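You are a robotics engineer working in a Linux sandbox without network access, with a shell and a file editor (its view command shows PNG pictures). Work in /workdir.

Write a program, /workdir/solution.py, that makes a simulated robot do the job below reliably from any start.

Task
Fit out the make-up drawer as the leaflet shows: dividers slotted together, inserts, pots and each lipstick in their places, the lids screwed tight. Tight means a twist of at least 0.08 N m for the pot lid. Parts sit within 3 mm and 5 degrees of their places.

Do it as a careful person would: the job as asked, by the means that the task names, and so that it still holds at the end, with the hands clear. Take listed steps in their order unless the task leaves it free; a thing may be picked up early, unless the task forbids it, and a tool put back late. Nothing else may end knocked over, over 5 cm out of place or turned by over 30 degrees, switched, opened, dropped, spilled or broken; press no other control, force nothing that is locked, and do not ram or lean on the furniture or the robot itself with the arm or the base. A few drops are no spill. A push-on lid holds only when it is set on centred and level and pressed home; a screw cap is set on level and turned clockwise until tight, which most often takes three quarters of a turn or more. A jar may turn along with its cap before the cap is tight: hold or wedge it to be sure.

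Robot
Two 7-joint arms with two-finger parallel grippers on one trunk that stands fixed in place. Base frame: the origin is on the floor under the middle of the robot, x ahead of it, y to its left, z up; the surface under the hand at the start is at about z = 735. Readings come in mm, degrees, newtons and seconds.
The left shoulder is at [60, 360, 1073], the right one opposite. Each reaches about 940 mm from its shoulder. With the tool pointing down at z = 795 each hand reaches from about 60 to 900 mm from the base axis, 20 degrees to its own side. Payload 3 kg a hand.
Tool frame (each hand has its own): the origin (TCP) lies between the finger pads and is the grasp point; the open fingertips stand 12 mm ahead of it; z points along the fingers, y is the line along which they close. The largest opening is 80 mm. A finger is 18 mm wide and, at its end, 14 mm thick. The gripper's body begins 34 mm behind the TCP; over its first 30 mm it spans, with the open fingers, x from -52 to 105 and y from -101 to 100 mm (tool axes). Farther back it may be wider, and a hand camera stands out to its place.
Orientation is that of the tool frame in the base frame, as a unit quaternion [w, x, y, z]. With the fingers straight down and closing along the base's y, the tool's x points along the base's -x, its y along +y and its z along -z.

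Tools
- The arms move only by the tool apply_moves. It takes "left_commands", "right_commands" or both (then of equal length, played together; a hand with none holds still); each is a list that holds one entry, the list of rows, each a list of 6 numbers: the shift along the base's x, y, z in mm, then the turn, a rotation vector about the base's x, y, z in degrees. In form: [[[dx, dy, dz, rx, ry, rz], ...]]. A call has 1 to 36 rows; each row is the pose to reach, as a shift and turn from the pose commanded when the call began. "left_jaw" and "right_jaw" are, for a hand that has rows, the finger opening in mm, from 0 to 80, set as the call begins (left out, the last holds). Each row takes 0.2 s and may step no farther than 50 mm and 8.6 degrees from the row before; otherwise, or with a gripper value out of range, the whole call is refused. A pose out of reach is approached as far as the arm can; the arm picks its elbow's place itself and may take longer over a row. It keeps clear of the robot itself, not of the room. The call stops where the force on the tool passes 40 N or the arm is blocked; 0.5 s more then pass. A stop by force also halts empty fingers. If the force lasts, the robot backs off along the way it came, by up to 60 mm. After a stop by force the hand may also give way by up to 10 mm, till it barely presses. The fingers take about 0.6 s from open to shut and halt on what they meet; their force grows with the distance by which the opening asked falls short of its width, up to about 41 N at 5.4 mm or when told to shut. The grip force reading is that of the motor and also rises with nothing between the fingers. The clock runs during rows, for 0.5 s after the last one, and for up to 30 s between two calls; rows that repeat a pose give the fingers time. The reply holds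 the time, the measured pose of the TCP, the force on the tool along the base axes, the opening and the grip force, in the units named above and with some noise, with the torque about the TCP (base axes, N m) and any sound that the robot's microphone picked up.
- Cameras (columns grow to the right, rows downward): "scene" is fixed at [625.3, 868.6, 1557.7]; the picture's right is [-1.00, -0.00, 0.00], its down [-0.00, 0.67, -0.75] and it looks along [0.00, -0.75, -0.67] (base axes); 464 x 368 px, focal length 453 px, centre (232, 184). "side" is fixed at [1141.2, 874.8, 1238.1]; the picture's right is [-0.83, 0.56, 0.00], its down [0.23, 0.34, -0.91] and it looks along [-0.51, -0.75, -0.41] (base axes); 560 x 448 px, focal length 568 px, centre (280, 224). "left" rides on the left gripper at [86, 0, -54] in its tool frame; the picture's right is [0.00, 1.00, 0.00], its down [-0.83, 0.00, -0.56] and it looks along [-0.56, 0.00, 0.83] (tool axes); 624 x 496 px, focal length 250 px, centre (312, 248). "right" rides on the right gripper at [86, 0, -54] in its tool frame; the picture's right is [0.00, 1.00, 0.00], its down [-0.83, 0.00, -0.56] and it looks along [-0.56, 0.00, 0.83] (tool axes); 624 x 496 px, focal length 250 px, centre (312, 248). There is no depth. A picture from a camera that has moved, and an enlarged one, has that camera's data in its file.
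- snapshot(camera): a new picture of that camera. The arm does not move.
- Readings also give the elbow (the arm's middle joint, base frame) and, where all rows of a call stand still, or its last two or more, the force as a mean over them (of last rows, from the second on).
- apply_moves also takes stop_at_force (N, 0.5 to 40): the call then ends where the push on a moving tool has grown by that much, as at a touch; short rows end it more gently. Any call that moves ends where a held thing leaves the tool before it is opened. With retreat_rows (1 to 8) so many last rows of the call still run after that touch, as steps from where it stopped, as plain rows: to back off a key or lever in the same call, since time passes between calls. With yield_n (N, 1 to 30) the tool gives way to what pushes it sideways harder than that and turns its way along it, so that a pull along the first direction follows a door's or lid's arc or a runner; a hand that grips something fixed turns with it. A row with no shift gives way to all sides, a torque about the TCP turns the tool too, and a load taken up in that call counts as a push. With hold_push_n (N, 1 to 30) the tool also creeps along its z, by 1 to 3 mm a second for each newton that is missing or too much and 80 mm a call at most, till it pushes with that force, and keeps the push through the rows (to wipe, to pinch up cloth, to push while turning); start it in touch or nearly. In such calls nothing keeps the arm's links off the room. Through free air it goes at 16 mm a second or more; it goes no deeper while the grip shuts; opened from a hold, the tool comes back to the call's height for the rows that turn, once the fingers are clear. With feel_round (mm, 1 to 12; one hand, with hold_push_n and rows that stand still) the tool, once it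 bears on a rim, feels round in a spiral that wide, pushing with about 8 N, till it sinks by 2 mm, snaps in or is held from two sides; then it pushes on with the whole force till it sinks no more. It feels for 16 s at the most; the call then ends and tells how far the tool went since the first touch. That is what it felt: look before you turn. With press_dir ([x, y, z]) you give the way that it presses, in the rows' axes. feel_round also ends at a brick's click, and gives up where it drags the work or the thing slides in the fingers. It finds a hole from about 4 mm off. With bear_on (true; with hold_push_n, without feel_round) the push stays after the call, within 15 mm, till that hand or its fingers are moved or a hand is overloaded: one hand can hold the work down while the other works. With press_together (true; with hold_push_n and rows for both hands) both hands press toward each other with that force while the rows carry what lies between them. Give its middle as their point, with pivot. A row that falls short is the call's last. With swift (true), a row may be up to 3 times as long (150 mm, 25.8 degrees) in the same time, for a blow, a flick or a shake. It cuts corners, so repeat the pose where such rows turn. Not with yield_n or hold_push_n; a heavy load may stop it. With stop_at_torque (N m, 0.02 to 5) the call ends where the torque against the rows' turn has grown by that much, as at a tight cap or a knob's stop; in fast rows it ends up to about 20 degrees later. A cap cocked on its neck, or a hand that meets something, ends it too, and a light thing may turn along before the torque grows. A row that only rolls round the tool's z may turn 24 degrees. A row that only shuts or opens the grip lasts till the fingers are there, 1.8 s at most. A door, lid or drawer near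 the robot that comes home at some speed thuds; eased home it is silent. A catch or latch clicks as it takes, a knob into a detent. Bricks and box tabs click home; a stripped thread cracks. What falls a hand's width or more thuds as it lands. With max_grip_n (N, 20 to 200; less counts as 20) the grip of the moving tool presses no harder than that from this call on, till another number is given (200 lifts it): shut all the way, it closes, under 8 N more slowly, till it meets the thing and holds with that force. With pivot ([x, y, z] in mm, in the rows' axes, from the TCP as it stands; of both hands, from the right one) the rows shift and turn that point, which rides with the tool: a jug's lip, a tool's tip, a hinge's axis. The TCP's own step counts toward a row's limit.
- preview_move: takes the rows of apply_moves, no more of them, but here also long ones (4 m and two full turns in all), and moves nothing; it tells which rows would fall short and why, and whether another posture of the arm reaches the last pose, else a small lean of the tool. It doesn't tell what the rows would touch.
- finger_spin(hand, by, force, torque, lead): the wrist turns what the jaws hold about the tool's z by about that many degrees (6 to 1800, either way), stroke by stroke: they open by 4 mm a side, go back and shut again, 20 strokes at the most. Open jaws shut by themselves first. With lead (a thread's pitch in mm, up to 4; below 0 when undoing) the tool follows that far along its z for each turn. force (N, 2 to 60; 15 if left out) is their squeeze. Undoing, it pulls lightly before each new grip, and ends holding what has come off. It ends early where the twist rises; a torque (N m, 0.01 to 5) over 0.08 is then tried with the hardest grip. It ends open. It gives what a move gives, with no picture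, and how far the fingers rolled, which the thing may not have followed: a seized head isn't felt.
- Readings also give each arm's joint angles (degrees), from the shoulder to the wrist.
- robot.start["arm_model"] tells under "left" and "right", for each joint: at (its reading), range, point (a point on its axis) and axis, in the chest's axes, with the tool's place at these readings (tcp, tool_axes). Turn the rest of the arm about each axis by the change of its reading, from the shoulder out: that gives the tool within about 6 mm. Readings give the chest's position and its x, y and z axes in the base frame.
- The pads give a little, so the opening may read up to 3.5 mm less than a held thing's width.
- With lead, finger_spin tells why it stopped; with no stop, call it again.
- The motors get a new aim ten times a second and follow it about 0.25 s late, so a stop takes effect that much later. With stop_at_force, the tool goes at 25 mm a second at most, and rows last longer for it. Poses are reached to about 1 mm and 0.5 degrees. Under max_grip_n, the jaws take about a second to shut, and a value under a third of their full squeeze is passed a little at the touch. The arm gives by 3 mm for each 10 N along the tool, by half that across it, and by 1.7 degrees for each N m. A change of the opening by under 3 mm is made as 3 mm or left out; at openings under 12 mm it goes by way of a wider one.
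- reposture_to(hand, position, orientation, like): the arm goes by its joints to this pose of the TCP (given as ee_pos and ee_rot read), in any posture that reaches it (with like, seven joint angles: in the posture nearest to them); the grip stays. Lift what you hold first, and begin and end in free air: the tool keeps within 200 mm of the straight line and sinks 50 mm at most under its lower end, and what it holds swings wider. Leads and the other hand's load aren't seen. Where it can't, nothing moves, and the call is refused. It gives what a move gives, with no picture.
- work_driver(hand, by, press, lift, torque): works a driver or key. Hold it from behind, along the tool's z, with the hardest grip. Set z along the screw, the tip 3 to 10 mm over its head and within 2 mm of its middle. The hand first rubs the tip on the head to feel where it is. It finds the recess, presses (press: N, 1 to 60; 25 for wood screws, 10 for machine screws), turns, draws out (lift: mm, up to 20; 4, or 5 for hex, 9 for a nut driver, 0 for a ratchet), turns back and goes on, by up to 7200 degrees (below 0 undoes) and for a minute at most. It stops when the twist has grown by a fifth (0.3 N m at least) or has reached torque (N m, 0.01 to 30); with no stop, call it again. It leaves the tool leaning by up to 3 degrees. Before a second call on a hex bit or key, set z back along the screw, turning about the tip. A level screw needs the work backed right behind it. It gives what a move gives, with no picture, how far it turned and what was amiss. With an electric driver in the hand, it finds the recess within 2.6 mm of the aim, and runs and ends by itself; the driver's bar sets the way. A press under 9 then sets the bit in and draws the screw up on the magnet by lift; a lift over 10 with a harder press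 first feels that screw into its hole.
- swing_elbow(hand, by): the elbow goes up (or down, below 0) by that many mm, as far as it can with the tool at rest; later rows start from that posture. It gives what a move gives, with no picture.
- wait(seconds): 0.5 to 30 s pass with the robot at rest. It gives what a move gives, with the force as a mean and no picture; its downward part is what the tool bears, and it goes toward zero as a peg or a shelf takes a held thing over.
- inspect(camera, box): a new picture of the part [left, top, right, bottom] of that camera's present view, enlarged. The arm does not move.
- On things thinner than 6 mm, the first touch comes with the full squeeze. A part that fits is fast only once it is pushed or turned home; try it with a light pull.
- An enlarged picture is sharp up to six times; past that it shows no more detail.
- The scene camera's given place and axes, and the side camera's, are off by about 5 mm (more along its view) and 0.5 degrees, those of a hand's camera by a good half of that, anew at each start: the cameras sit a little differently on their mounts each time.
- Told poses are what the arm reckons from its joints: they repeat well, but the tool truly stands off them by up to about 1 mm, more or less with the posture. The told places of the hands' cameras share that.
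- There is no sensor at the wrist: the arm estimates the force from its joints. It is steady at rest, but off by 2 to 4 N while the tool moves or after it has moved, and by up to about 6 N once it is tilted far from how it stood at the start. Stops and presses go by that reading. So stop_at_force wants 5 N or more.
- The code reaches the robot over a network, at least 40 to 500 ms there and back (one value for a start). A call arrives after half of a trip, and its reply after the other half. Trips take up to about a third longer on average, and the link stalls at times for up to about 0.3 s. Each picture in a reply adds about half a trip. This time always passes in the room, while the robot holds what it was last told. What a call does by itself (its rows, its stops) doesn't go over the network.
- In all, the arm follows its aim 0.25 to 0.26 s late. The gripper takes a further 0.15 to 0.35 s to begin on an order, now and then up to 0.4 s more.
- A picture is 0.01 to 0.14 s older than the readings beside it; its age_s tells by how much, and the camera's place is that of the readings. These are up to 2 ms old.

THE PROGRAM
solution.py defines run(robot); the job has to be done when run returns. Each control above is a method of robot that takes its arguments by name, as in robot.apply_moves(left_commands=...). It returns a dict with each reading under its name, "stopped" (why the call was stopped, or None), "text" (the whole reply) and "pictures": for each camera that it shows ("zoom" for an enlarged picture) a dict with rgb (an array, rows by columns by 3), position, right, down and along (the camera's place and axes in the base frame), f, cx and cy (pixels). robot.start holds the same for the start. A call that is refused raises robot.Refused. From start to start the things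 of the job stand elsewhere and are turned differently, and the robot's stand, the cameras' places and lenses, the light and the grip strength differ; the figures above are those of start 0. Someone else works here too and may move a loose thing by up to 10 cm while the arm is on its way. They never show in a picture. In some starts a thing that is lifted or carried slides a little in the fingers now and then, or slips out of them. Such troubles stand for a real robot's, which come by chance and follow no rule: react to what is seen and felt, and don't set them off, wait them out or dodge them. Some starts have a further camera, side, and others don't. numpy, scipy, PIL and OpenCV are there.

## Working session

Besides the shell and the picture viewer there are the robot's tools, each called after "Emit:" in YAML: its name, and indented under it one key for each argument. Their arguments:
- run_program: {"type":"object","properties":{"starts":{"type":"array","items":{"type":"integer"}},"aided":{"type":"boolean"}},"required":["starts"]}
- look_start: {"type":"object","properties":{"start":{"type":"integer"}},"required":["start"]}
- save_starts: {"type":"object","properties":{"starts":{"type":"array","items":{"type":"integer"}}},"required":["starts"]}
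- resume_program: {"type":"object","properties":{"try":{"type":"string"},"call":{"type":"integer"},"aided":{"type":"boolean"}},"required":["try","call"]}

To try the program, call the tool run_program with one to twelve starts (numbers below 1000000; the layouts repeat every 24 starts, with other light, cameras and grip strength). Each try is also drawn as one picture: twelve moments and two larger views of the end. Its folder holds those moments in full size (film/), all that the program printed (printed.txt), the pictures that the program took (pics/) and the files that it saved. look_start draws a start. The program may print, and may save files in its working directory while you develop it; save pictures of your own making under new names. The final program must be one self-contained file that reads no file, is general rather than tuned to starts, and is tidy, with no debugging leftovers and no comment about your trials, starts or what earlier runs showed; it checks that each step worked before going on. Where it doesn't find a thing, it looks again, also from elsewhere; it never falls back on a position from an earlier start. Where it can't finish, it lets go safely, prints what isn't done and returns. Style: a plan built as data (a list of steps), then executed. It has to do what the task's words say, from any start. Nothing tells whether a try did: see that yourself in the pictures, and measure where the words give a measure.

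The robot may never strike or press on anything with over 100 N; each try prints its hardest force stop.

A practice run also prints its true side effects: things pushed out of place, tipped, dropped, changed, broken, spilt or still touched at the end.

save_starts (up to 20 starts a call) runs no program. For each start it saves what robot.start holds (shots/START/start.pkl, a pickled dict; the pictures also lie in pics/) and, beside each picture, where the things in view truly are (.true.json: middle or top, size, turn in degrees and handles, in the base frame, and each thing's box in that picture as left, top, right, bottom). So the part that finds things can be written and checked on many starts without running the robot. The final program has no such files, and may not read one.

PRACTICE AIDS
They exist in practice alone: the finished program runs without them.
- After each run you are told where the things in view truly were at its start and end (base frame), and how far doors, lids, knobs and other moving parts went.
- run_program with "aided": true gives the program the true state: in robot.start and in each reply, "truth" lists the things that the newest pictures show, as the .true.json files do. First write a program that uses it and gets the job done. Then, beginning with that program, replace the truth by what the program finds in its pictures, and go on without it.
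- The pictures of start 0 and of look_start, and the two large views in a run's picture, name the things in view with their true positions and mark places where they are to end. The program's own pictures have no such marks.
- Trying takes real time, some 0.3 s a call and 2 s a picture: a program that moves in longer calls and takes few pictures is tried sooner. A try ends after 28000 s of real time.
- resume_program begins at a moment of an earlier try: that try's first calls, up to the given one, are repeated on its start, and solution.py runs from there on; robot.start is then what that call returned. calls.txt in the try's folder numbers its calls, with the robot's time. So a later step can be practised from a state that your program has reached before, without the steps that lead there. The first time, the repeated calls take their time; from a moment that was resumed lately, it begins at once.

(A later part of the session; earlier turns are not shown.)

Emit:
run_program:
  starts: [96,98,101,103,105,106,111,112]

```text
start 96: the program ran to its end; ended at 2204 s after 1221 calls; force stops 0; side effects: none; picture: runs/077_start96/film.png
truly, at the start (base frame, mm): make-up drawer middle [658.0, 58.0, 769.0], turned -132.0 degrees; long divider middle [947.0, 310.0, 759.0], turned -47.0 degrees; long divider middle [922.0, 286.0, 759.0], turned -47.0 degrees; short divider middle [896.0, 262.0, 759.0], turned -47.0 degrees; short divider middle [870.0, 239.0, 759.0], turned -47.0 degrees; short divider middle [845.0, 215.0, 759.0], turned -47.0 degrees; lipstick stand middle [587.0, -165.0, 755.0], turned -116.0 degrees; ring pad middle [653.0, -245.0, 755.0], turned 143.0 degrees; pin caddy middle [482.0, -65.0, 754.0], turned 116.0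 degrees; red lipstick middle [410.0, -90.0, 760.0], turned 60.0 degrees; orange lipstick middle [551.0, 196.0, 760.0], turned 69.0 degrees; black lipstick middle [346.0, -8.0, 760.0], turned -85.0 degrees; blue lipstick middle [489.0, 146.0, 760.0], turned -112.0 degrees; square pot middle [302.0, -64.0, 753.0], turned 133.0 degrees; square pot middle [442.0, -151.0, 753.0], turned -148.0 degrees; square pot middle [496.0, -216.0, 753.0], turned 152.0 degrees
truly, at the end (base frame, mm): make-up drawer middle [660.0, 63.0, 769.0], turned -134.0 degrees; long divider middle [653.0, 71.0, 755.0], turned -134.0 degrees; long divider middle [698.0, 27.0, 755.0], turned -134.0 degrees; short divider middle [631.0, 3.0, 755.0], turned -44.0 degrees; short divider middle [675.0, 49.0, 755.0], turned -44.0 degrees; short divider middle [720.0, 94.0, 755.0], turned -44.0 degrees; lipstick stand middle [743.0, 28.0, 761.0], turned -135.0 degrees; ring pad middle [652.0, 26.0, 761.0], turned -135.0 degrees; pin caddy middle [651.0, 115.0, 760.0], turned 135.0 degrees; red lipstick middle [743.0, 48.0, 772.0], turned 45.0 degrees; orange lipstick middle [723.0, 28.0, 772.0], turned 45.0 degrees; black lipstick middle [762.0, 28.0, 778.0], turned -45.0 degrees; blue lipstick middle [743.0, 9.0, 778.0], turned -135.0 degrees; square pot middle [653.0, -64.0, 759.0], turned 134.0 degrees; square pot middle [788.0, 73.0, 759.0], turned -135.0 degrees; square pot middle [695.0, 162.0, 759.0], turned -133.0 degrees
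front long divider: something slipped out of the left hand
front right pot: something slipped out of the right hand
The drawer is fitted out.

start 98: the program ran to its end; ended at 2043 s after 1141 calls; force stops 0; side effects: none; picture: runs/077_start98/film.png
truly, at the start (base frame, mm): make-up drawer middle [559.0, -492.0, 769.0], turned -176.0 degrees; long divider middle [901.0, -555.0, 759.0], turned -100.0 degrees; long divider middle [867.0, -549.0, 759.0], turned -100.0 degrees; short divider middle [832.0, -543.0, 759.0], turned -100.0 degrees; short divider middle [798.0, -536.0, 759.0], turned -100.0 degrees; short divider middle [763.0, -530.0, 759.0], turned -100.0 degrees; lipstick stand middle [324.0, -757.0, 755.0], turned 103.0 degrees; ring pad middle [329.0, -494.0, 755.0], turned 82.0 degrees; pin caddy middle [345.0, -379.0, 754.0], turned -167.0 degrees; red lipstick middle [486.0, -302.0, 760.0], turned -73.0 degrees; orange lipstick middle [564.0, -292.0, 760.0], turned 84.0 degrees; black lipstick middle [344.0, -616.0, 760.0], turned 115.0 degrees; blue lipstick middle [204.0, -254.0, 760.0], turned -83.0 degrees; square pot middle [255.0, -318.0, 753.0], turned 122.0 degrees; square pot middle [264.0, -411.0, 753.0], turned 174.0 degrees; square pot middle [236.0, -486.0, 753.0], turned 179.0 degrees
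truly, at the end (base frame, mm): make-up drawer middle [566.0, -481.0, 769.0], turned -177.0 degrees; long divider middle [566.0, -471.0, 755.0], turned 3.0 degrees; long divider middle [570.0, -535.0, 755.0], turned 4.0 degrees; short divider middle [504.0, -507.0, 755.0], turned -87.0 degrees; short divider middle [631.0, -499.0, 755.0], turned -87.0 degrees; short divider middle [568.0, -503.0, 755.0], turned -87.0 degrees; lipstick stand middle [602.0, -565.0, 761.0], turned -177.0 degrees; ring pad middle [537.0, -505.0, 761.0], turned 3.0 degrees; pin caddy middle [595.0, -437.0, 760.0], turned -87.0 degrees; red lipstick middle [614.0, -550.0, 772.0], turned -87.0 degrees; orange lipstick middle [587.0, -552.0, 772.0], turned 93.0 degrees; black lipstick middle [616.0, -578.0, 778.0], turned 93.0 degrees; blue lipstick middle [588.0, -579.0, 778.0], turned -87.0 degrees; square pot middle [469.0, -445.0, 759.0], turned 93.0 degrees; square pot middle [658.0, -434.0, 759.0], turned 92.0 degrees; square pot middle [476.0, -573.0, 759.0], turned -87.0 degrees
back left pot: not where it was: pot
The drawer is fitted out.

start 101: the program ran to its end; ended at 2718 s after 1361 calls; force stops 1, the hardest at 40 N; side effects: none; picture: runs/077_start101/film.png
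truly, at the start (base frame, mm): make-up drawer middle [671.0, -9.0, 769.0], turned -135.0 degrees; long divider middle [915.0, 269.0, 759.0], turned -54.0 degrees; long divider middle [887.0, 249.0, 759.0], turned -54.0 degrees; short divider middle [858.0, 228.0, 759.0], turned -54.0 degrees; short divider middle [830.0, 207.0, 759.0], turned -54.0 degrees; short divider middle [802.0, 186.0, 759.0], turned -54.0 degrees; lipstick stand middle [598.0, -229.0, 755.0], turned 144.0 degrees; ring pad middle [474.0, -221.0, 755.0], turned 23.0 degrees; pin caddy middle [477.0, -96.0, 754.0], turned 150.0 degrees; red lipstick middle [391.0, -98.0, 760.0], turned 14.0 degrees; orange lipstick middle [436.0, -140.0, 760.0], turned 119.0 degrees; black lipstick middle [359.0, -69.0, 760.0], turned -145.0 degrees; blue lipstick middle [423.0, -45.0, 760.0], turned 123.0 degrees; square pot middle [305.0, -89.0, 753.0], turned -43.0 degrees; square pot middle [367.0, -165.0, 753.0], turned 32.0 degrees; square pot middle [538.0, -286.0, 753.0], turned -38.0 degrees
truly, at the end (base frame, mm): make-up drawer middle [674.0, -10.0, 769.0], turned -135.0 degrees; long divider middle [666.0, -2.0, 755.0], turned -135.0 degrees; long divider middle [711.0, -47.0, 755.0], turned 45.0 degrees; short divider middle [644.0, -70.0, 755.0], turned -45.0 degrees; short divider middle [689.0, -25.0, 755.0], turned -45.0 degrees; short divider middle [734.0, 20.0, 755.0], turned -45.0 degrees; lipstick stand middle [757.0, -49.0, 761.0], turned -135.0 degrees; ring pad middle [666.0, -47.0, 761.0], turned 45.0 degrees; pin caddy middle [665.0, 42.0, 760.0], turned -135.0 degrees; red lipstick middle [757.0, -30.0, 772.0], turned 45.0 degrees; orange lipstick middle [737.0, -48.0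, 772.0], turned 135.0 degrees; black lipstick middle [776.0, -49.0, 778.0], turned -135.0 degrees; blue lipstick middle [756.0, -68.0, 778.0], turned 136.0 degrees; square pot middle [574.0, -46.0, 759.0], turned -44.0 degrees; square pot middle [710.0, 89.0, 759.0], turned 46.0 degrees; square pot middle [799.0, -3.0, 759.0], turned -45.0 degrees
The drawer is fitted out.

start 103: the program ran to its end; ended at 2090 s after 1260 calls; force stops 0; side effects: none; picture: runs/077_start103/film.png
truly, at the start (base frame, mm): make-up drawer middle [692.0, 17.0, 769.0], turned -134.0 degrees; long divider middle [858.0, 346.0, 759.0], turned -31.0 degrees; long divider middle [841.0, 316.0, 759.0], turned -31.0 degrees; short divider middle [823.0, 285.0, 759.0], turned -31.0 degrees; short divider middle [805.0, 255.0, 759.0], turned -31.0 degrees; short divider middle [787.0, 225.0, 759.0], turned -31.0 degrees; lipstick stand middle [651.0, -242.0, 755.0], turned -38.0 degrees; ring pad middle [534.0, -104.0, 755.0], turned -133.0 degrees; pin caddy middle [467.0, -49.0, 754.0], turned -135.0 degrees; red lipstick middle [455.0, 42.0, 760.0], turned 161.0 degrees; orange lipstick middle [649.0, 202.0, 760.0], turned -96.0 degrees; black lipstick middle [294.0, -87.0, 760.0], turned -59.0 degrees; blue lipstick middle [410.0, 0.0, 760.0], turned 84.0 degrees; square pot middle [352.0, -44.0, 753.0], turned -103.0 degrees; square pot middle [409.0, -118.0, 753.0], turned 177.0 degrees; square pot middle [664.0, -344.0, 753.0], turned 140.0 degrees
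truly, at the end (base frame, mm): make-up drawer middle [694.0, 20.0, 769.0], turned -134.0 degrees; long divider middle [687.0, 27.0, 755.0], turned -134.0 degrees; long divider middle [732.0, -17.0, 755.0], turned 46.0 degrees; short divider middle [754.0, 51.0, 755.0], turned -44.0 degrees; short divider middle [665.0, -41.0, 755.0], turned -44.0 degrees; short divider middle [709.0, 5.0, 755.0], turned -44.0 degrees; lipstick stand middle [776.0, -16.0, 761.0], turned -134.0 degrees; ring pad middle [687.0, -18.0, 761.0], turned -135.0 degrees; pin caddy middle [684.0, 72.0, 760.0], turned -44.0 degrees; red lipstick middle [775.0, 3.0, 772.0], turned 136.0 degrees; orange lipstick middle [756.0, -16.0, 772.0], turned -134.0 degrees; black lipstick middle [795.0, -16.0, 778.0], turned -45.0 degrees; blue lipstick middle [776.0, -36.0, 778.0], turned 46.0 degrees; square pot middle [687.0, -108.0, 759.0], turned -136.0 degrees; square pot middle [728.0, 119.0, 759.0], turned -135.0 degrees; square pot middle [595.0, -19.0, 759.0], turned 135.0 degrees
The drawer is fitted out.

start 105: the program ran to its end; ended at 2496 s after 1335 calls; force stops 0; side effects: none; picture: runs/077_start105/film.png
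truly, at the start (base frame, mm): make-up drawer middle [657.0, 39.0, 769.0], turned -135.0 degrees; long divider middle [909.0, 283.0, 759.0], turned -32.0 degrees; long divider middle [891.0, 253.0, 759.0], turned -32.0 degrees; short divider middle [873.0, 223.0, 759.0], turned -32.0 degrees; short divider middle [854.0, 193.0, 759.0], turned -32.0 degrees; short divider middle [836.0, 164.0, 759.0], turned -32.0 degrees; lipstick stand middle [591.0, -173.0, 755.0], turned -135.0 degrees; ring pad middle [509.0, -92.0, 755.0], turned -124.0 degrees; pin caddy middle [444.0, -41.0, 754.0], turned 56.0 degrees; red lipstick middle [379.0, 16.0, 760.0], turned -147.0 degrees; orange lipstick middle [641.0, 253.0, 760.0], turned 169.0 degrees; black lipstick middle [515.0, -186.0, 760.0], turned 98.0 degrees; blue lipstick middle [604.0, 299.0, 760.0], turned 44.0 degrees; square pot middle [346.0, -73.0, 753.0], turned 26.0 degrees; square pot middle [405.0, -131.0, 753.0], turned 122.0 degrees; square pot middle [648.0, -304.0, 753.0], turned -97.0 degrees
truly, at the end (base frame, mm): make-up drawer middle [689.0, 12.0, 769.0], turned -135.0 degrees; long divider middle [682.0, 20.0, 755.0], turned -135.0 degrees; long divider middle [726.0, -26.0, 755.0], turned 45.0 degrees; short divider middle [659.0, -48.0, 755.0], turned -45.0 degrees; short divider middle [704.0, -3.0, 755.0], turned -46.0 degrees; short divider middle [749.0, 42.0, 755.0], turned -46.0 degrees; lipstick stand middle [771.0, -28.0, 761.0], turned -136.0 degrees; ring pad middle [681.0, -25.0, 761.0], turned -135.0 degrees; pin caddy middle [681.0, 65.0, 760.0], turned 44.0 degrees; red lipstick middle [771.0, -9.0, 772.0], turned -136.0 degrees; orange lipstick middle [751.0, -27.0, 772.0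], turned 134.0 degrees; black lipstick middle [790.0, -29.0, 778.0], turned 134.0 degrees; blue lipstick middle [770.0, -48.0, 778.0], turned 44.0 degrees; square pot middle [726.0, 110.0, 759.0], turned 44.0 degrees; square pot middle [680.0, -117.0, 759.0], turned 134.0 degrees; square pot middle [592.0, -24.0, 759.0], turned -47.0 degrees
drawer: the drawer has moved
The drawer is fitted out.

start 106: the program ran to its end; ended at 2662 s after 1438 calls; force stops 1, the hardest at 40 N; side effects: none; picture: runs/077_start106/film.png
truly, at the start (base frame, mm): make-up drawer middle [687.0, 43.0, 769.0], turned -139.0 degrees; long divider middle [864.0, 377.0, 759.0], turned -50.0 degrees; long divider middle [837.0, 354.0, 759.0], turned -50.0 degrees; short divider middle [810.0, 332.0, 759.0], turned -50.0 degrees; short divider middle [783.0, 309.0, 759.0], turned -50.0 degrees; short divider middle [756.0, 287.0, 759.0], turned -50.0 degrees; lipstick stand middle [597.0, -172.0, 755.0], turned 104.0 degrees; ring pad middle [529.0, -110.0, 755.0], turned -135.0 degrees; pin caddy middle [464.0, -63.0, 754.0], turned -140.0 degrees; red lipstick middle [263.0, -30.0, 760.0], turned 166.0 degrees; orange lipstick middle [646.0, -247.0, 760.0], turned -139.0 degrees; black lipstick middle [406.0, 115.0, 760.0], turned 172.0 degrees; blue lipstick middle [674.0, -281.0, 760.0], turned -126.0 degrees; square pot middle [335.0, -41.0, 753.0], turned -129.0 degrees; square pot middle [408.0, -122.0, 753.0], turned -136.0 degrees; square pot middle [469.0, -223.0, 753.0], turned -53.0 degrees
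truly, at the end (base frame, mm): make-up drawer middle [695.0, 41.0, 769.0], turned -140.0 degrees; long divider middle [688.0, 49.0, 755.0], turned -140.0 degrees; long divider middle [729.0, 0.0, 755.0], turned 40.0 degrees; short divider middle [660.0, -16.0, 755.0], turned -50.0 degrees; short divider middle [708.0, 25.0, 755.0], turned -51.0 degrees; short divider middle [757.0, 65.0, 755.0], turned -50.0 degrees; lipstick stand middle [772.0, -5.0, 761.0], turned -142.0 degrees; ring pad middle [684.0, 4.0, 761.0], turned -140.0 degrees; pin caddy middle [690.0, 94.0, 760.0], turned -51.0 degrees; red lipstick middle [774.0, 14.0, 772.0], turned -144.0 degrees; orange lipstick middle [753.0, -2.0, 772.0], turned -141.0 degrees; black lipstick middle [791.0, -7.0, 778.0], turned -144.0 degrees; blue lipstick middle [770.0, -24.0, 778.0], turned -142.0 degrees; square pot middle [739.0, 135.0, 759.0], turned -51.0 degrees; square pot middle [592.0, 13.0, 759.0], turned -142.0 degrees; square pot middle [821.0, 37.0, 759.0], turned -51.0 degrees
ring pad: something slipped out of the left hand
back left pot: something slipped out of the left hand
back right pot: something slipped out of the right hand
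front right pot: the right arm fell short
The drawer is fitted out.

start 111: the program ran to its end; ended at 2346 s after 1330 calls; force stops 0; side effects: none; picture: runs/077_start111/film.png
truly, at the start (base frame, mm): make-up drawer middle [689.0, 32.0, 769.0], turned -128.0 degrees; long divider middle [902.0, 310.0, 759.0], turned -52.0 degrees; long divider middle [874.0, 288.0, 759.0], turned -52.0 degrees; short divider middle [846.0, 267.0, 759.0], turned -52.0 degrees; short divider middle [819.0, 245.0, 759.0], turned -52.0 degrees; short divider middle [791.0, 224.0, 759.0], turned -52.0 degrees; lipstick stand middle [705.0, -227.0, 755.0], turned -146.0 degrees; ring pad middle [529.0, -114.0, 755.0], turned -138.0 degrees; pin caddy middle [570.0, -209.0, 754.0], turned -163.0 degrees; red lipstick middle [383.0, 59.0, 760.0], turned 155.0 degrees; orange lipstick middle [421.0, -12.0, 760.0], turned -3.0 degrees; black lipstick middle [380.0, 6.0, 760.0], turned 82.0 degrees; blue lipstick middle [459.0, 98.0, 760.0], turned 67.0 degrees; square pot middle [306.0, -30.0, 753.0], turned 102.0 degrees; square pot middle [418.0, -98.0, 753.0], turned -149.0 degrees; square pot middle [469.0, -167.0, 753.0], turned -146.0 degrees
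truly, at the end (base frame, mm): make-up drawer middle [702.0, 39.0, 769.0], turned -130.0 degrees; long divider middle [695.0, 46.0, 755.0], turned -130.0 degrees; long divider middle [743.0, 5.0, 755.0], turned -130.0 degrees; short divider middle [678.0, -23.0, 755.0], turned -40.0 degrees; short divider middle [760.0, 75.0, 755.0], turned -40.0 degrees; short divider middle [719.0, 26.0, 755.0], turned -40.0 degrees; lipstick stand middle [787.0, 8.0, 761.0], turned -131.0 degrees; ring pad middle [698.0, 1.0, 761.0], turned -130.0 degrees; pin caddy middle [688.0, 91.0, 760.0], turned -130.0 degrees; red lipstick middle [785.0, 27.0, 772.0], turned 139.0 degrees; orange lipstick middle [768.0, 6.0, 772.0], turned 49.0 degrees; black lipstick middle [807.0, 9.0, 778.0], turned 139.0 degrees; blue lipstick middle [788.0, -11.0, 778.0], turned 49.0 degrees; square pot middle [828.0, 58.0, 759.0], turned 139.0 degrees; square pot middle [729.0, 140.0, 759.0], turned -131.0 degrees; square pot middle [606.0, -6.0, 759.0], turned -131.0 degrees
front left lid: the drawer has moved
The drawer is fitted out.

start 112: the program ran to its end; ended at 2404 s after 1292 calls; force stops 0; side effects: none; picture: runs/077_start112/film.png
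truly, at the start (base frame, mm): make-up drawer middle [704.0, 47.0, 769.0], turned -133.0 degrees; long divider middle [893.0, 328.0, 759.0], turned -40.0 degrees; long divider middle [871.0, 301.0, 759.0], turned -40.0 degrees; short divider middle [848.0, 274.0, 759.0], turned -40.0 degrees; short divider middle [826.0, 248.0, 759.0], turned -40.0 degrees; short divider middle [803.0, 221.0, 759.0], turned -40.0 degrees; lipstick stand middle [621.0, -184.0, 755.0], turned -45.0 degrees; ring pad middle [539.0, -69.0, 755.0], turned -130.0 degrees; pin caddy middle [446.0, -16.0, 754.0], turned 122.0 degrees; red lipstick middle [603.0, 189.0, 760.0], turned -94.0 degrees; orange lipstick middle [481.0, -147.0, 760.0], turned -40.0 degrees; black lipstick middle [378.0, -127.0, 760.0], turned -4.0 degrees; blue lipstick middle [400.0, 36.0, 760.0], turned -83.0 degrees; square pot middle [305.0, -48.0, 753.0], turned -126.0 degrees; square pot middle [521.0, -235.0, 753.0], turned 60.0 degrees; square pot middle [424.0, -182.0, 753.0], turned -138.0 degrees
truly, at the end (base frame, mm): make-up drawer middle [704.0, 47.0, 769.0], turned -133.0 degrees; long divider middle [697.0, 54.0, 755.0], turned -133.0 degrees; long divider middle [744.0, 11.0, 755.0], turned 47.0 degrees; short divider middle [677.0, -14.0, 755.0], turned -43.0 degrees; short divider middle [720.0, 33.0, 755.0], turned -43.0 degrees; short divider middle [764.0, 79.0, 755.0], turned -43.0 degrees; lipstick stand middle [788.0, 12.0, 761.0], turned -134.0 degrees; ring pad middle [698.0, 9.0, 761.0], turned -133.0 degrees; pin caddy middle [694.0, 99.0, 760.0], turned 138.0 degrees; red lipstick middle [788.0, 31.0, 772.0], turned -134.0 degrees; orange lipstick middle [768.0, 12.0, 772.0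], turned -43.0 degrees; black lipstick middle [807.0, 12.0, 778.0], turned 46.0 degrees; blue lipstick middle [788.0, -6.0, 778.0], turned -134.0 degrees; square pot middle [737.0, 146.0, 759.0], turned -44.0 degrees; square pot middle [606.0, 7.0, 759.0], turned 45.0 degrees; square pot middle [831.0, 60.0, 759.0], turned -134.0 degrees
The drawer is fitted out.
```

```bash
cd /workdir && ls runs/077_start106 runs/077_start106/film; cat runs/077_start106/printed.txt; grep -n -i "stop" runs/077_start106/calls.txt | head -5; grep -n -i "stop" runs/077_start101/calls.txt | head -5; tail -3 runs/077_start101/calls.txt
```

```text
runs/077_start106:
calls.txt
film
film.png
pics
printed.txt
solution.py

runs/077_start106/film:
00_0s.png
01_45s.png
02_102s.png
03_258s.png
04_397s.png
05_619s.png
06_854s.png
07_1055s.png
08_1302s.png
09_1778s.png
10_2185s.png
11_2662s.png
ring pad: something slipped out of the left hand
back left pot: something slipped out of the left hand
back right pot: something slipped out of the right hand
front right pot: the right arm fell short
The drawer is fitted out.
1359 2709.8 s apply_moves
1360 2710.3 s snapshot
1361 2718.2 s apply_moves
```

View /workdir/runs/077_start106/film.png

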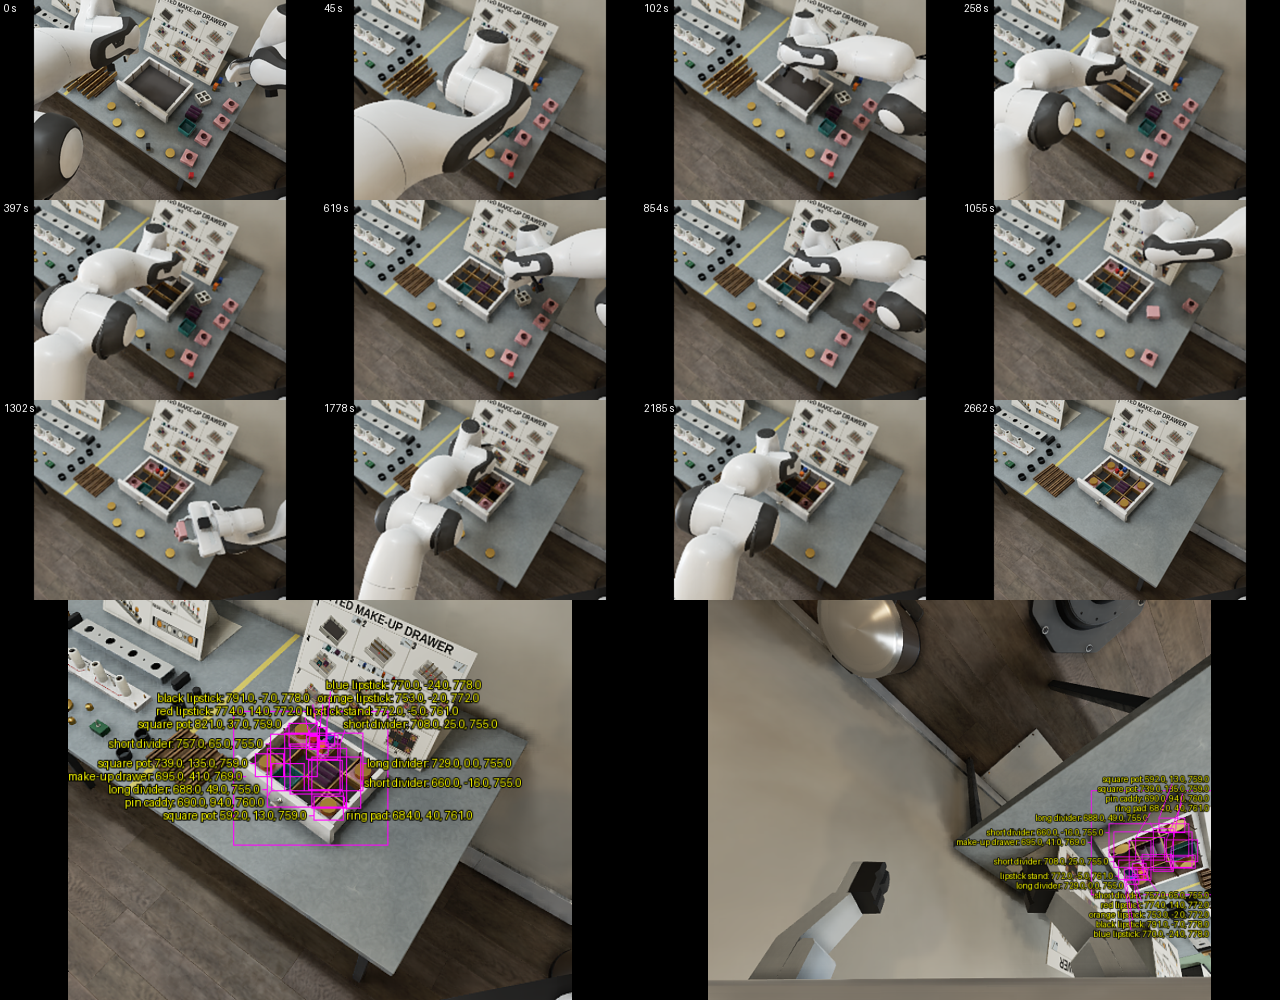

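View /workdir/runs/077_start101/film.png

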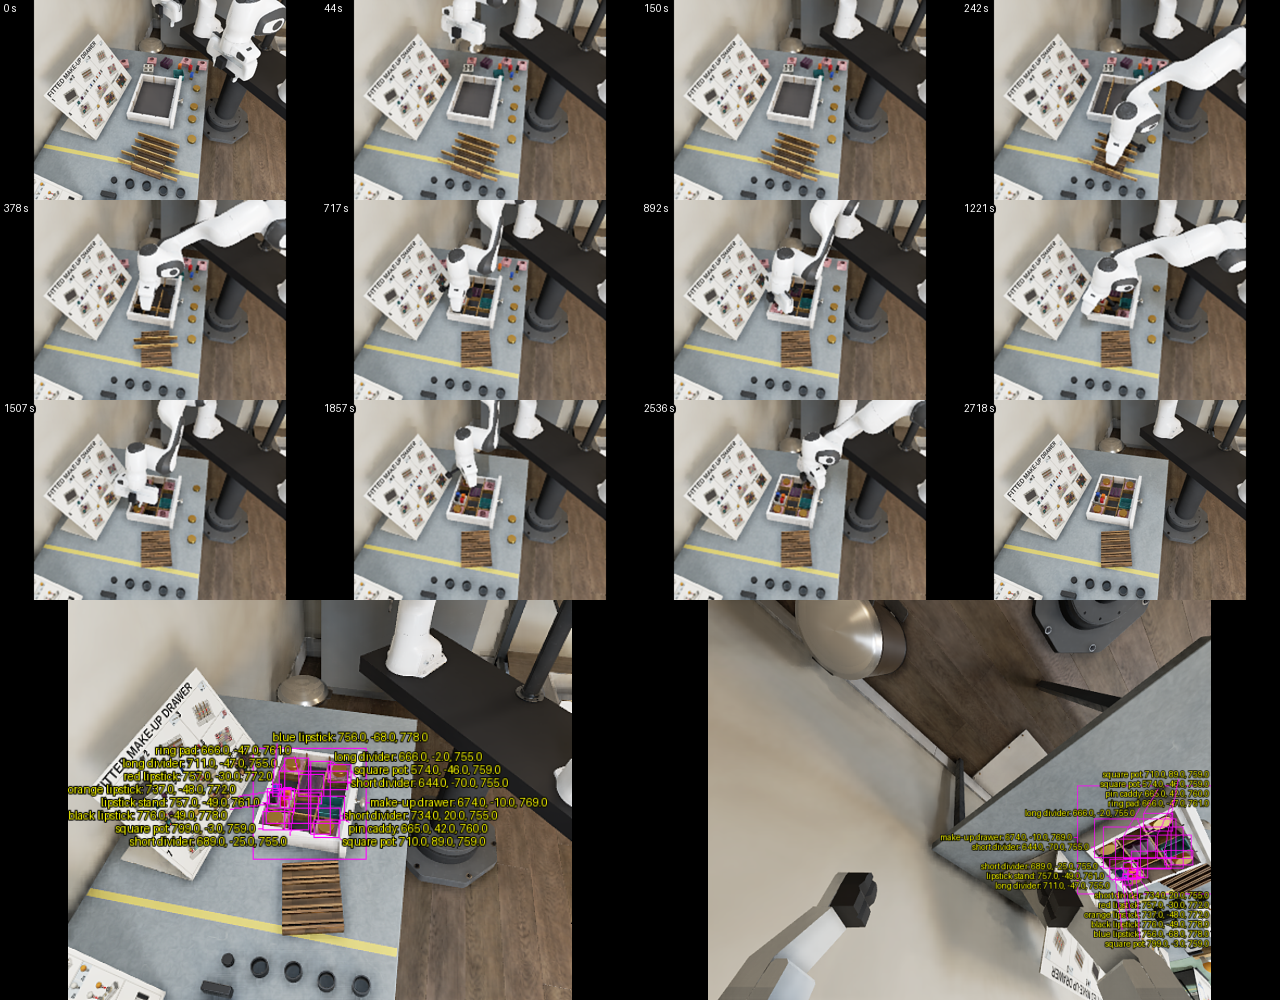

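```bash
cd /workdir && cat > tmp/ends077.txt <<'EOF'
96: make-up drawer middle [660.0, 63.0, 769.0], turned -134.0 degrees; long divider middle [653.0, 71.0, 755.0], turned -134.0 degrees; long divider middle [698.0, 27.0, 755.0], turned -134.0 degrees; short divider middle [631.0, 3.0, 755.0], turned -44.0 degrees; short divider middle [675.0, 49.0, 755.0], turned -44.0 degrees; short divider middle [720.0, 94.0, 755.0], turned -44.0 degrees; lipstick stand middle [743.0, 28.0, 761.0], turned -135.0 degrees; ring pad middle [652.0, 26.0, 761.0], turned -135.0 degrees; pin caddy middle [651.0, 115.0, 760.0], turned 135.0 degrees; red lipstick middle [743.0, 48.0, 772.0], turned 45.0 degrees; orange lipstick middle [723.0, 28.0, 772.0], turned 45.0 degrees; black lipstick middle [762.0, 28.0, 778.0], turned -45.0 degrees; blue lipstick middle [743.0, 9.0, 778.0], turned -135.0 degrees; square pot middle [653.0, -64.0, 759.0], turned 134.0 degrees; square pot middle [788.0, 73.0, 759.0], turned -135.0 degrees; square pot middle [695.0, 162.0, 759.0], turned -133.0 degrees
98: make-up drawer middle [566.0, -481.0, 769.0], turned -177.0 degrees; long divider middle [566.0, -471.0, 755.0], turned 3.0 degrees; long divider middle [570.0, -535.0, 755.0], turned 4.0 degrees; short divider middle [504.0, -507.0, 755.0], turned -87.0 degrees; short divider middle [631.0, -499.0, 755.0], turned -87.0 degrees; short divider middle [568.0, -503.0, 755.0], turned -87.0 degrees; lipstick stand middle [602.0, -565.0, 761.0], turned -177.0 degrees; ring pad middle [537.0, -505.0, 761.0], turned 3.0 degrees; pin caddy middle [595.0, -437.0, 760.0], turned -87.0 degrees; red lipstick middle [614.0, -550.0, 772.0], turned -87.0 degrees; orange lipstick middle [587.0, -552.0, 772.0], turned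 93.0 degrees; black lipstick middle [616.0, -578.0, 778.0], turned 93.0 degrees; blue lipstick middle [588.0, -579.0, 778.0], turned -87.0 degrees; square pot middle [469.0, -445.0, 759.0], turned 93.0 degrees; square pot middle [658.0, -434.0, 759.0], turned 92.0 degrees; square pot middle [476.0, -573.0, 759.0], turned -87.0 degrees
101: make-up drawer middle [674.0, -10.0, 769.0], turned -135.0 degrees; long divider middle [666.0, -2.0, 755.0], turned -135.0 degrees; long divider middle [711.0, -47.0, 755.0], turned 45.0 degrees; short divider middle [644.0, -70.0, 755.0], turned -45.0 degrees; short divider middle [689.0, -25.0, 755.0], turned -45.0 degrees; short divider middle [734.0, 20.0, 755.0], turned -45.0 degrees; lipstick stand middle [757.0, -49.0, 761.0], turned -135.0 degrees; ring pad middle [666.0, -47.0, 761.0], turned 45.0 degrees; pin caddy middle [665.0, 42.0, 760.0], turned -135.0 degrees; red lipstick middle [757.0, -30.0, 772.0], turned 45.0 degrees; orange lipstick middle [737.0, -48.0, 772.0], turned 135.0 degrees; black lipstick middle [776.0, -49.0, 778.0], turned -135.0 degrees; blue lipstick middle [756.0, -68.0, 778.0], turned 136.0 degrees; square pot middle [574.0, -46.0, 759.0], turned -44.0 degrees; square pot middle [710.0, 89.0, 759.0], turned 46.0 degrees; square pot middle [799.0, -3.0, 759.0], turned -45.0 degrees
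103: make-up drawer middle [694.0, 20.0, 769.0], turned -134.0 degrees; long divider middle [687.0, 27.0, 755.0], turned -134.0 degrees; long divider middle [732.0, -17.0, 755.0], turned 46.0 degrees; short divider middle [754.0, 51.0, 755.0], turned -44.0 degrees; short divider middle [665.0, -41.0, 755.0], turned -44.0 degrees; short divider middle [709.0, 5.0, 755.0], turned -44.0 degrees; lipstick stand middle [776.0, -16.0, 761.0], turned -134.0 degrees; ring pad middle [687.0, -18.0, 761.0], turned -135.0 degrees; pin caddy middle [684.0, 72.0, 760.0], turned -44.0 degrees; red lipstick middle [775.0, 3.0, 772.0], turned 136.0 degrees; orange lipstick middle [756.0, -16.0, 772.0], turned -134.0 degrees; black lipstick middle [795.0, -16.0, 778.0], turned -45.0 degrees; blue lipstick middle [776.0, -36.0, 778.0], turned 46.0 degrees; square pot middle [687.0, -108.0, 759.0], turned -136.0 degrees; square pot middle [728.0, 119.0, 759.0], turned -135.0 degrees; square pot middle [595.0, -19.0, 759.0], turned 135.0 degrees
105: make-up drawer middle [689.0, 12.0, 769.0], turned -135.0 degrees; long divider middle [682.0, 20.0, 755.0], turned -135.0 degrees; long divider middle [726.0, -26.0, 755.0], turned 45.0 degrees; short divider middle [659.0, -48.0, 755.0], turned -45.0 degrees; short divider middle [704.0, -3.0, 755.0], turned -46.0 degrees; short divider middle [749.0, 42.0, 755.0], turned -46.0 degrees; lipstick stand middle [771.0, -28.0, 761.0], turned -136.0 degrees; ring pad middle [681.0, -25.0, 761.0], turned -135.0 degrees; pin caddy middle [681.0, 65.0, 760.0], turned 44.0 degrees; red lipstick middle [771.0, -9.0, 772.0], turned -136.0 degrees; orange lipstick middle [751.0, -27.0, 772.0], turned 134.0 degrees; black lipstick middle [790.0, -29.0, 778.0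], turned 134.0 degrees; blue lipstick middle [770.0, -48.0, 778.0], turned 44.0 degrees; square pot middle [726.0, 110.0, 759.0], turned 44.0 degrees; square pot middle [680.0, -117.0, 759.0], turned 134.0 degrees; square pot middle [592.0, -24.0, 759.0], turned -47.0 degrees
106: make-up drawer middle [695.0, 41.0, 769.0], turned -140.0 degrees; long divider middle [688.0, 49.0, 755.0], turned -140.0 degrees; long divider middle [729.0, 0.0, 755.0], turned 40.0 degrees; short divider middle [660.0, -16.0, 755.0], turned -50.0 degrees; short divider middle [708.0, 25.0, 755.0], turned -51.0 degrees; short divider middle [757.0, 65.0, 755.0], turned -50.0 degrees; lipstick stand middle [772.0, -5.0, 761.0], turned -142.0 degrees; ring pad middle [684.0, 4.0, 761.0], turned -140.0 degrees; pin caddy middle [690.0, 94.0, 760.0], turned -51.0 degrees; red lipstick middle [774.0, 14.0, 772.0], turned -144.0 degrees; orange lipstick middle [753.0, -2.0, 772.0], turned -141.0 degrees; black lipstick middle [791.0, -7.0, 778.0], turned -144.0 degrees; blue lipstick middle [770.0, -24.0, 778.0], turned -142.0 degrees; square pot middle [739.0, 135.0, 759.0], turned -51.0 degrees; square pot middle [592.0, 13.0, 759.0], turned -142.0 degrees; square pot middle [821.0, 37.0, 759.0], turned -51.0 degrees
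111: make-up drawer middle [702.0, 39.0, 769.0], turned -130.0 degrees; long divider middle [695.0, 46.0, 755.0], turned -130.0 degrees; long divider middle [743.0, 5.0, 755.0], turned -130.0 degrees; short divider middle [678.0, -23.0, 755.0], turned -40.0 degrees; short divider middle [760.0, 75.0, 755.0], turned -40.0 degrees; short divider middle [719.0, 26.0, 755.0], turned -40.0 degrees; lipstick stand middle [787.0, 8.0, 761.0], turned -131.0 degrees; ring pad middle [698.0, 1.0, 761.0], turned -130.0 degrees; pin caddy middle [688.0, 91.0, 760.0], turned -130.0 degrees; red lipstick middle [785.0, 27.0, 772.0], turned 139.0 degrees; orange lipstick middle [768.0, 6.0, 772.0], turned 49.0 degrees; black lipstick middle [807.0, 9.0, 778.0], turned 139.0 degrees; blue lipstick middle [788.0, -11.0, 778.0], turned 49.0 degrees; square pot middle [828.0, 58.0, 759.0], turned 139.0 degrees; square pot middle [729.0, 140.0, 759.0], turned -131.0 degrees; square pot middle [606.0, -6.0, 759.0], turned -131.0 degrees
112: make-up drawer middle [704.0, 47.0, 769.0], turned -133.0 degrees; long divider middle [697.0, 54.0, 755.0], turned -133.0 degrees; long divider middle [744.0, 11.0, 755.0], turned 47.0 degrees; short divider middle [677.0, -14.0, 755.0], turned -43.0 degrees; short divider middle [720.0, 33.0, 755.0], turned -43.0 degrees; short divider middle [764.0, 79.0, 755.0], turned -43.0 degrees; lipstick stand middle [788.0, 12.0, 761.0], turned -134.0 degrees; ring pad middle [698.0, 9.0, 761.0], turned -133.0 degrees; pin caddy middle [694.0, 99.0, 760.0], turned 138.0 degrees; red lipstick middle [788.0, 31.0, 772.0], turned -134.0 degrees; orange lipstick middle [768.0, 12.0, 772.0], turned -43.0 degrees; black lipstick middle [807.0, 12.0, 778.0], turned 46.0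 degrees; blue lipstick middle [788.0, -6.0, 778.0], turned -134.0 degrees; square pot middle [737.0, 146.0, 759.0], turned -44.0 degrees; square pot middle [606.0, 7.0, 759.0], turned 45.0 degrees; square pot middle [831.0, 60.0, 759.0], turned -134.0 degrees
EOF
cat > tmp/ends.py <<'EOF'
import re,sys,numpy as np
P=63.6
for line in open(sys.argv[1]):
    s,rest=line.split(':',1)
    items=[(m[0].strip(),np.array(eval(m[1])),float(m[2])) for m in re.findall(r'([a-z\- ]+) middle (\[[^\]]*\]), turned (-?[\d.]+)',rest)]
    longs=[p for n,p,_ in items if n=='long divider']; shorts=sorted([p for n,p,_ in items if n=='short divider'],key=lambda p:p[0])
    c=np.mean(longs+shorts,0)[:2]; d=shorts[-1][:2]-shorts[0][:2]; dy=items[0][2]
    u=d/np.linalg.norm(d); a=np.degrees(np.arctan2(u[1],u[0]))
    a=np.radians((a+ (dy+180)%360)/2 if abs((a-(dy+180)%360+180)%360-180)<3 and abs(a-(dy+180)%360)<3 else a); u=np.array([np.cos(a),np.sin(a)]); v=np.array([-u[1],u[0]])
    out=[];stand=None
    for n,p,y in items[6:]:
        q=np.array([(p[:2]-c)@u,(p[:2]-c)@v])
        if n=='lipstick stand': stand=q
        if n.endswith('lipstick'):
            e=np.abs(q-stand)-13.6; cell=tuple(np.sign(q-stand).astype(int).tolist())
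        else:
            g=np.array([(np.round(q[0]/P-.5)+.5)*P,np.round(q[1]/P)*P]); e=q-g; cell=(round(g[0]/P,1),round(g[1]/P))
        out.append(f"{n.split()[0][:4]}{cell}:{np.linalg.norm(e):.1f}/{(y-dy+45)%90-45:.0f}")
    print(s,' '.join(out).replace('np.float64',''))
EOF
python3 tmp/ends.py tmp/ends077.txt
```

```text
96 lips((0.5), -1):0.7/-1 ring((-0.5), 0):1.2/-1 pin((0.5), 1):1.3/-1 red(1, 1):0.8/-1 oran(-1, 1):0.8/-1 blac(1, -1):0.4/-1 blue(-1, -1):0.4/-1 squa((-1.5), -1):1.5/-2 squa((1.5), -1):0.5/-1 squa((1.5), 1):1.4/1
98 lips((0.5), -1):1.3/0 ring((-0.5), 0):1.0/0 pin((0.5), 1):1.1/0 red(1, 1):1.0/0 oran(-1, 1):0.7/0 blac(1, -1):0.4/0 blue(-1, -1):1.3/0 squa((-1.5), 1):0.1/0 squa((1.5), 1):1.4/-1 squa((-1.5), -1):1.0/0
101 lips((0.5), -1):1.9/0 ring((-0.5), 0):0.4/0 pin((0.5), 1):1.5/0 red(1, 1):0.2/0 oran(-1, 1):1.3/0 blac(1, -1):0.2/0 blue(-1, -1):1.0/1 squa((-1.5), 1):2.7/1 squa((1.5), 1):1.9/1 squa((1.5), -1):2.3/0
103 lips((0.5), -1):1.3/0 ring((-0.5), 0):0.3/-1 pin((0.5), 1):1.8/0 red(1, 1):0.7/0 oran(-1, 1):0.8/0 blac(1, -1):0.4/-1 blue(-1, -1):0.8/0 squa((-1.5), -1):1.8/-2 squa((1.5), 1):2.3/-1 squa((-1.5), 1):2.4/-1
105 lips((0.5), -1):2.6/-1 ring((-0.5), 0):0.7/0 pin((0.5), 1):0.7/-1 red(1, 1):0.2/-1 oran(-1, 1):1.3/-1 blac(1, -1):1.0/-1 blue(-1, -1):1.3/-1 squa((1.5), 1):0.7/-1 squa((-1.5), -1):2.2/-1 squa((-1.5), 1):1.5/-2
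106 lips((0.5), -1):2.0/-2 ring((-0.5), 0):0.2/0 pin((0.5), 1):2.0/-1 red(1, 1):0.3/-4 oran(-1, 1):1.3/-1 blac(1, -1):0.3/-4 blue(-1, -1):0.3/-2 squa((1.5), 1):1.8/-1 squa((-1.5), 1):2.6/-2 squa((1.5), -1):1.4/-1
111 lips((0.5), -1):1.8/-1 ring((-0.5), 0):0.7/0 pin((0.5), 1):2.7/0 red(1, 1):0.3/-1 oran(-1, 1):0.3/-1 blac(1, -1):1.1/-1 blue(-1, -1):0.7/-1 squa((1.5), -1):1.0/-1 squa((1.5), 1):2.5/-1 squa((-1.5), 1):3.0/-1
112 lips((0.5), -1):0.7/-1 ring((-0.5), 0):0.8/0 pin((0.5), 1):1.6/1 red(1, 1):0.7/-1 oran(-1, 1):1.0/0 blac(1, -1):0.7/-1 blue(-1, -1):1.4/-1 squa((1.5), 1):2.1/-1 squa((-1.5), 1):2.9/-2 squa((1.5), -1):1.5/-1
```

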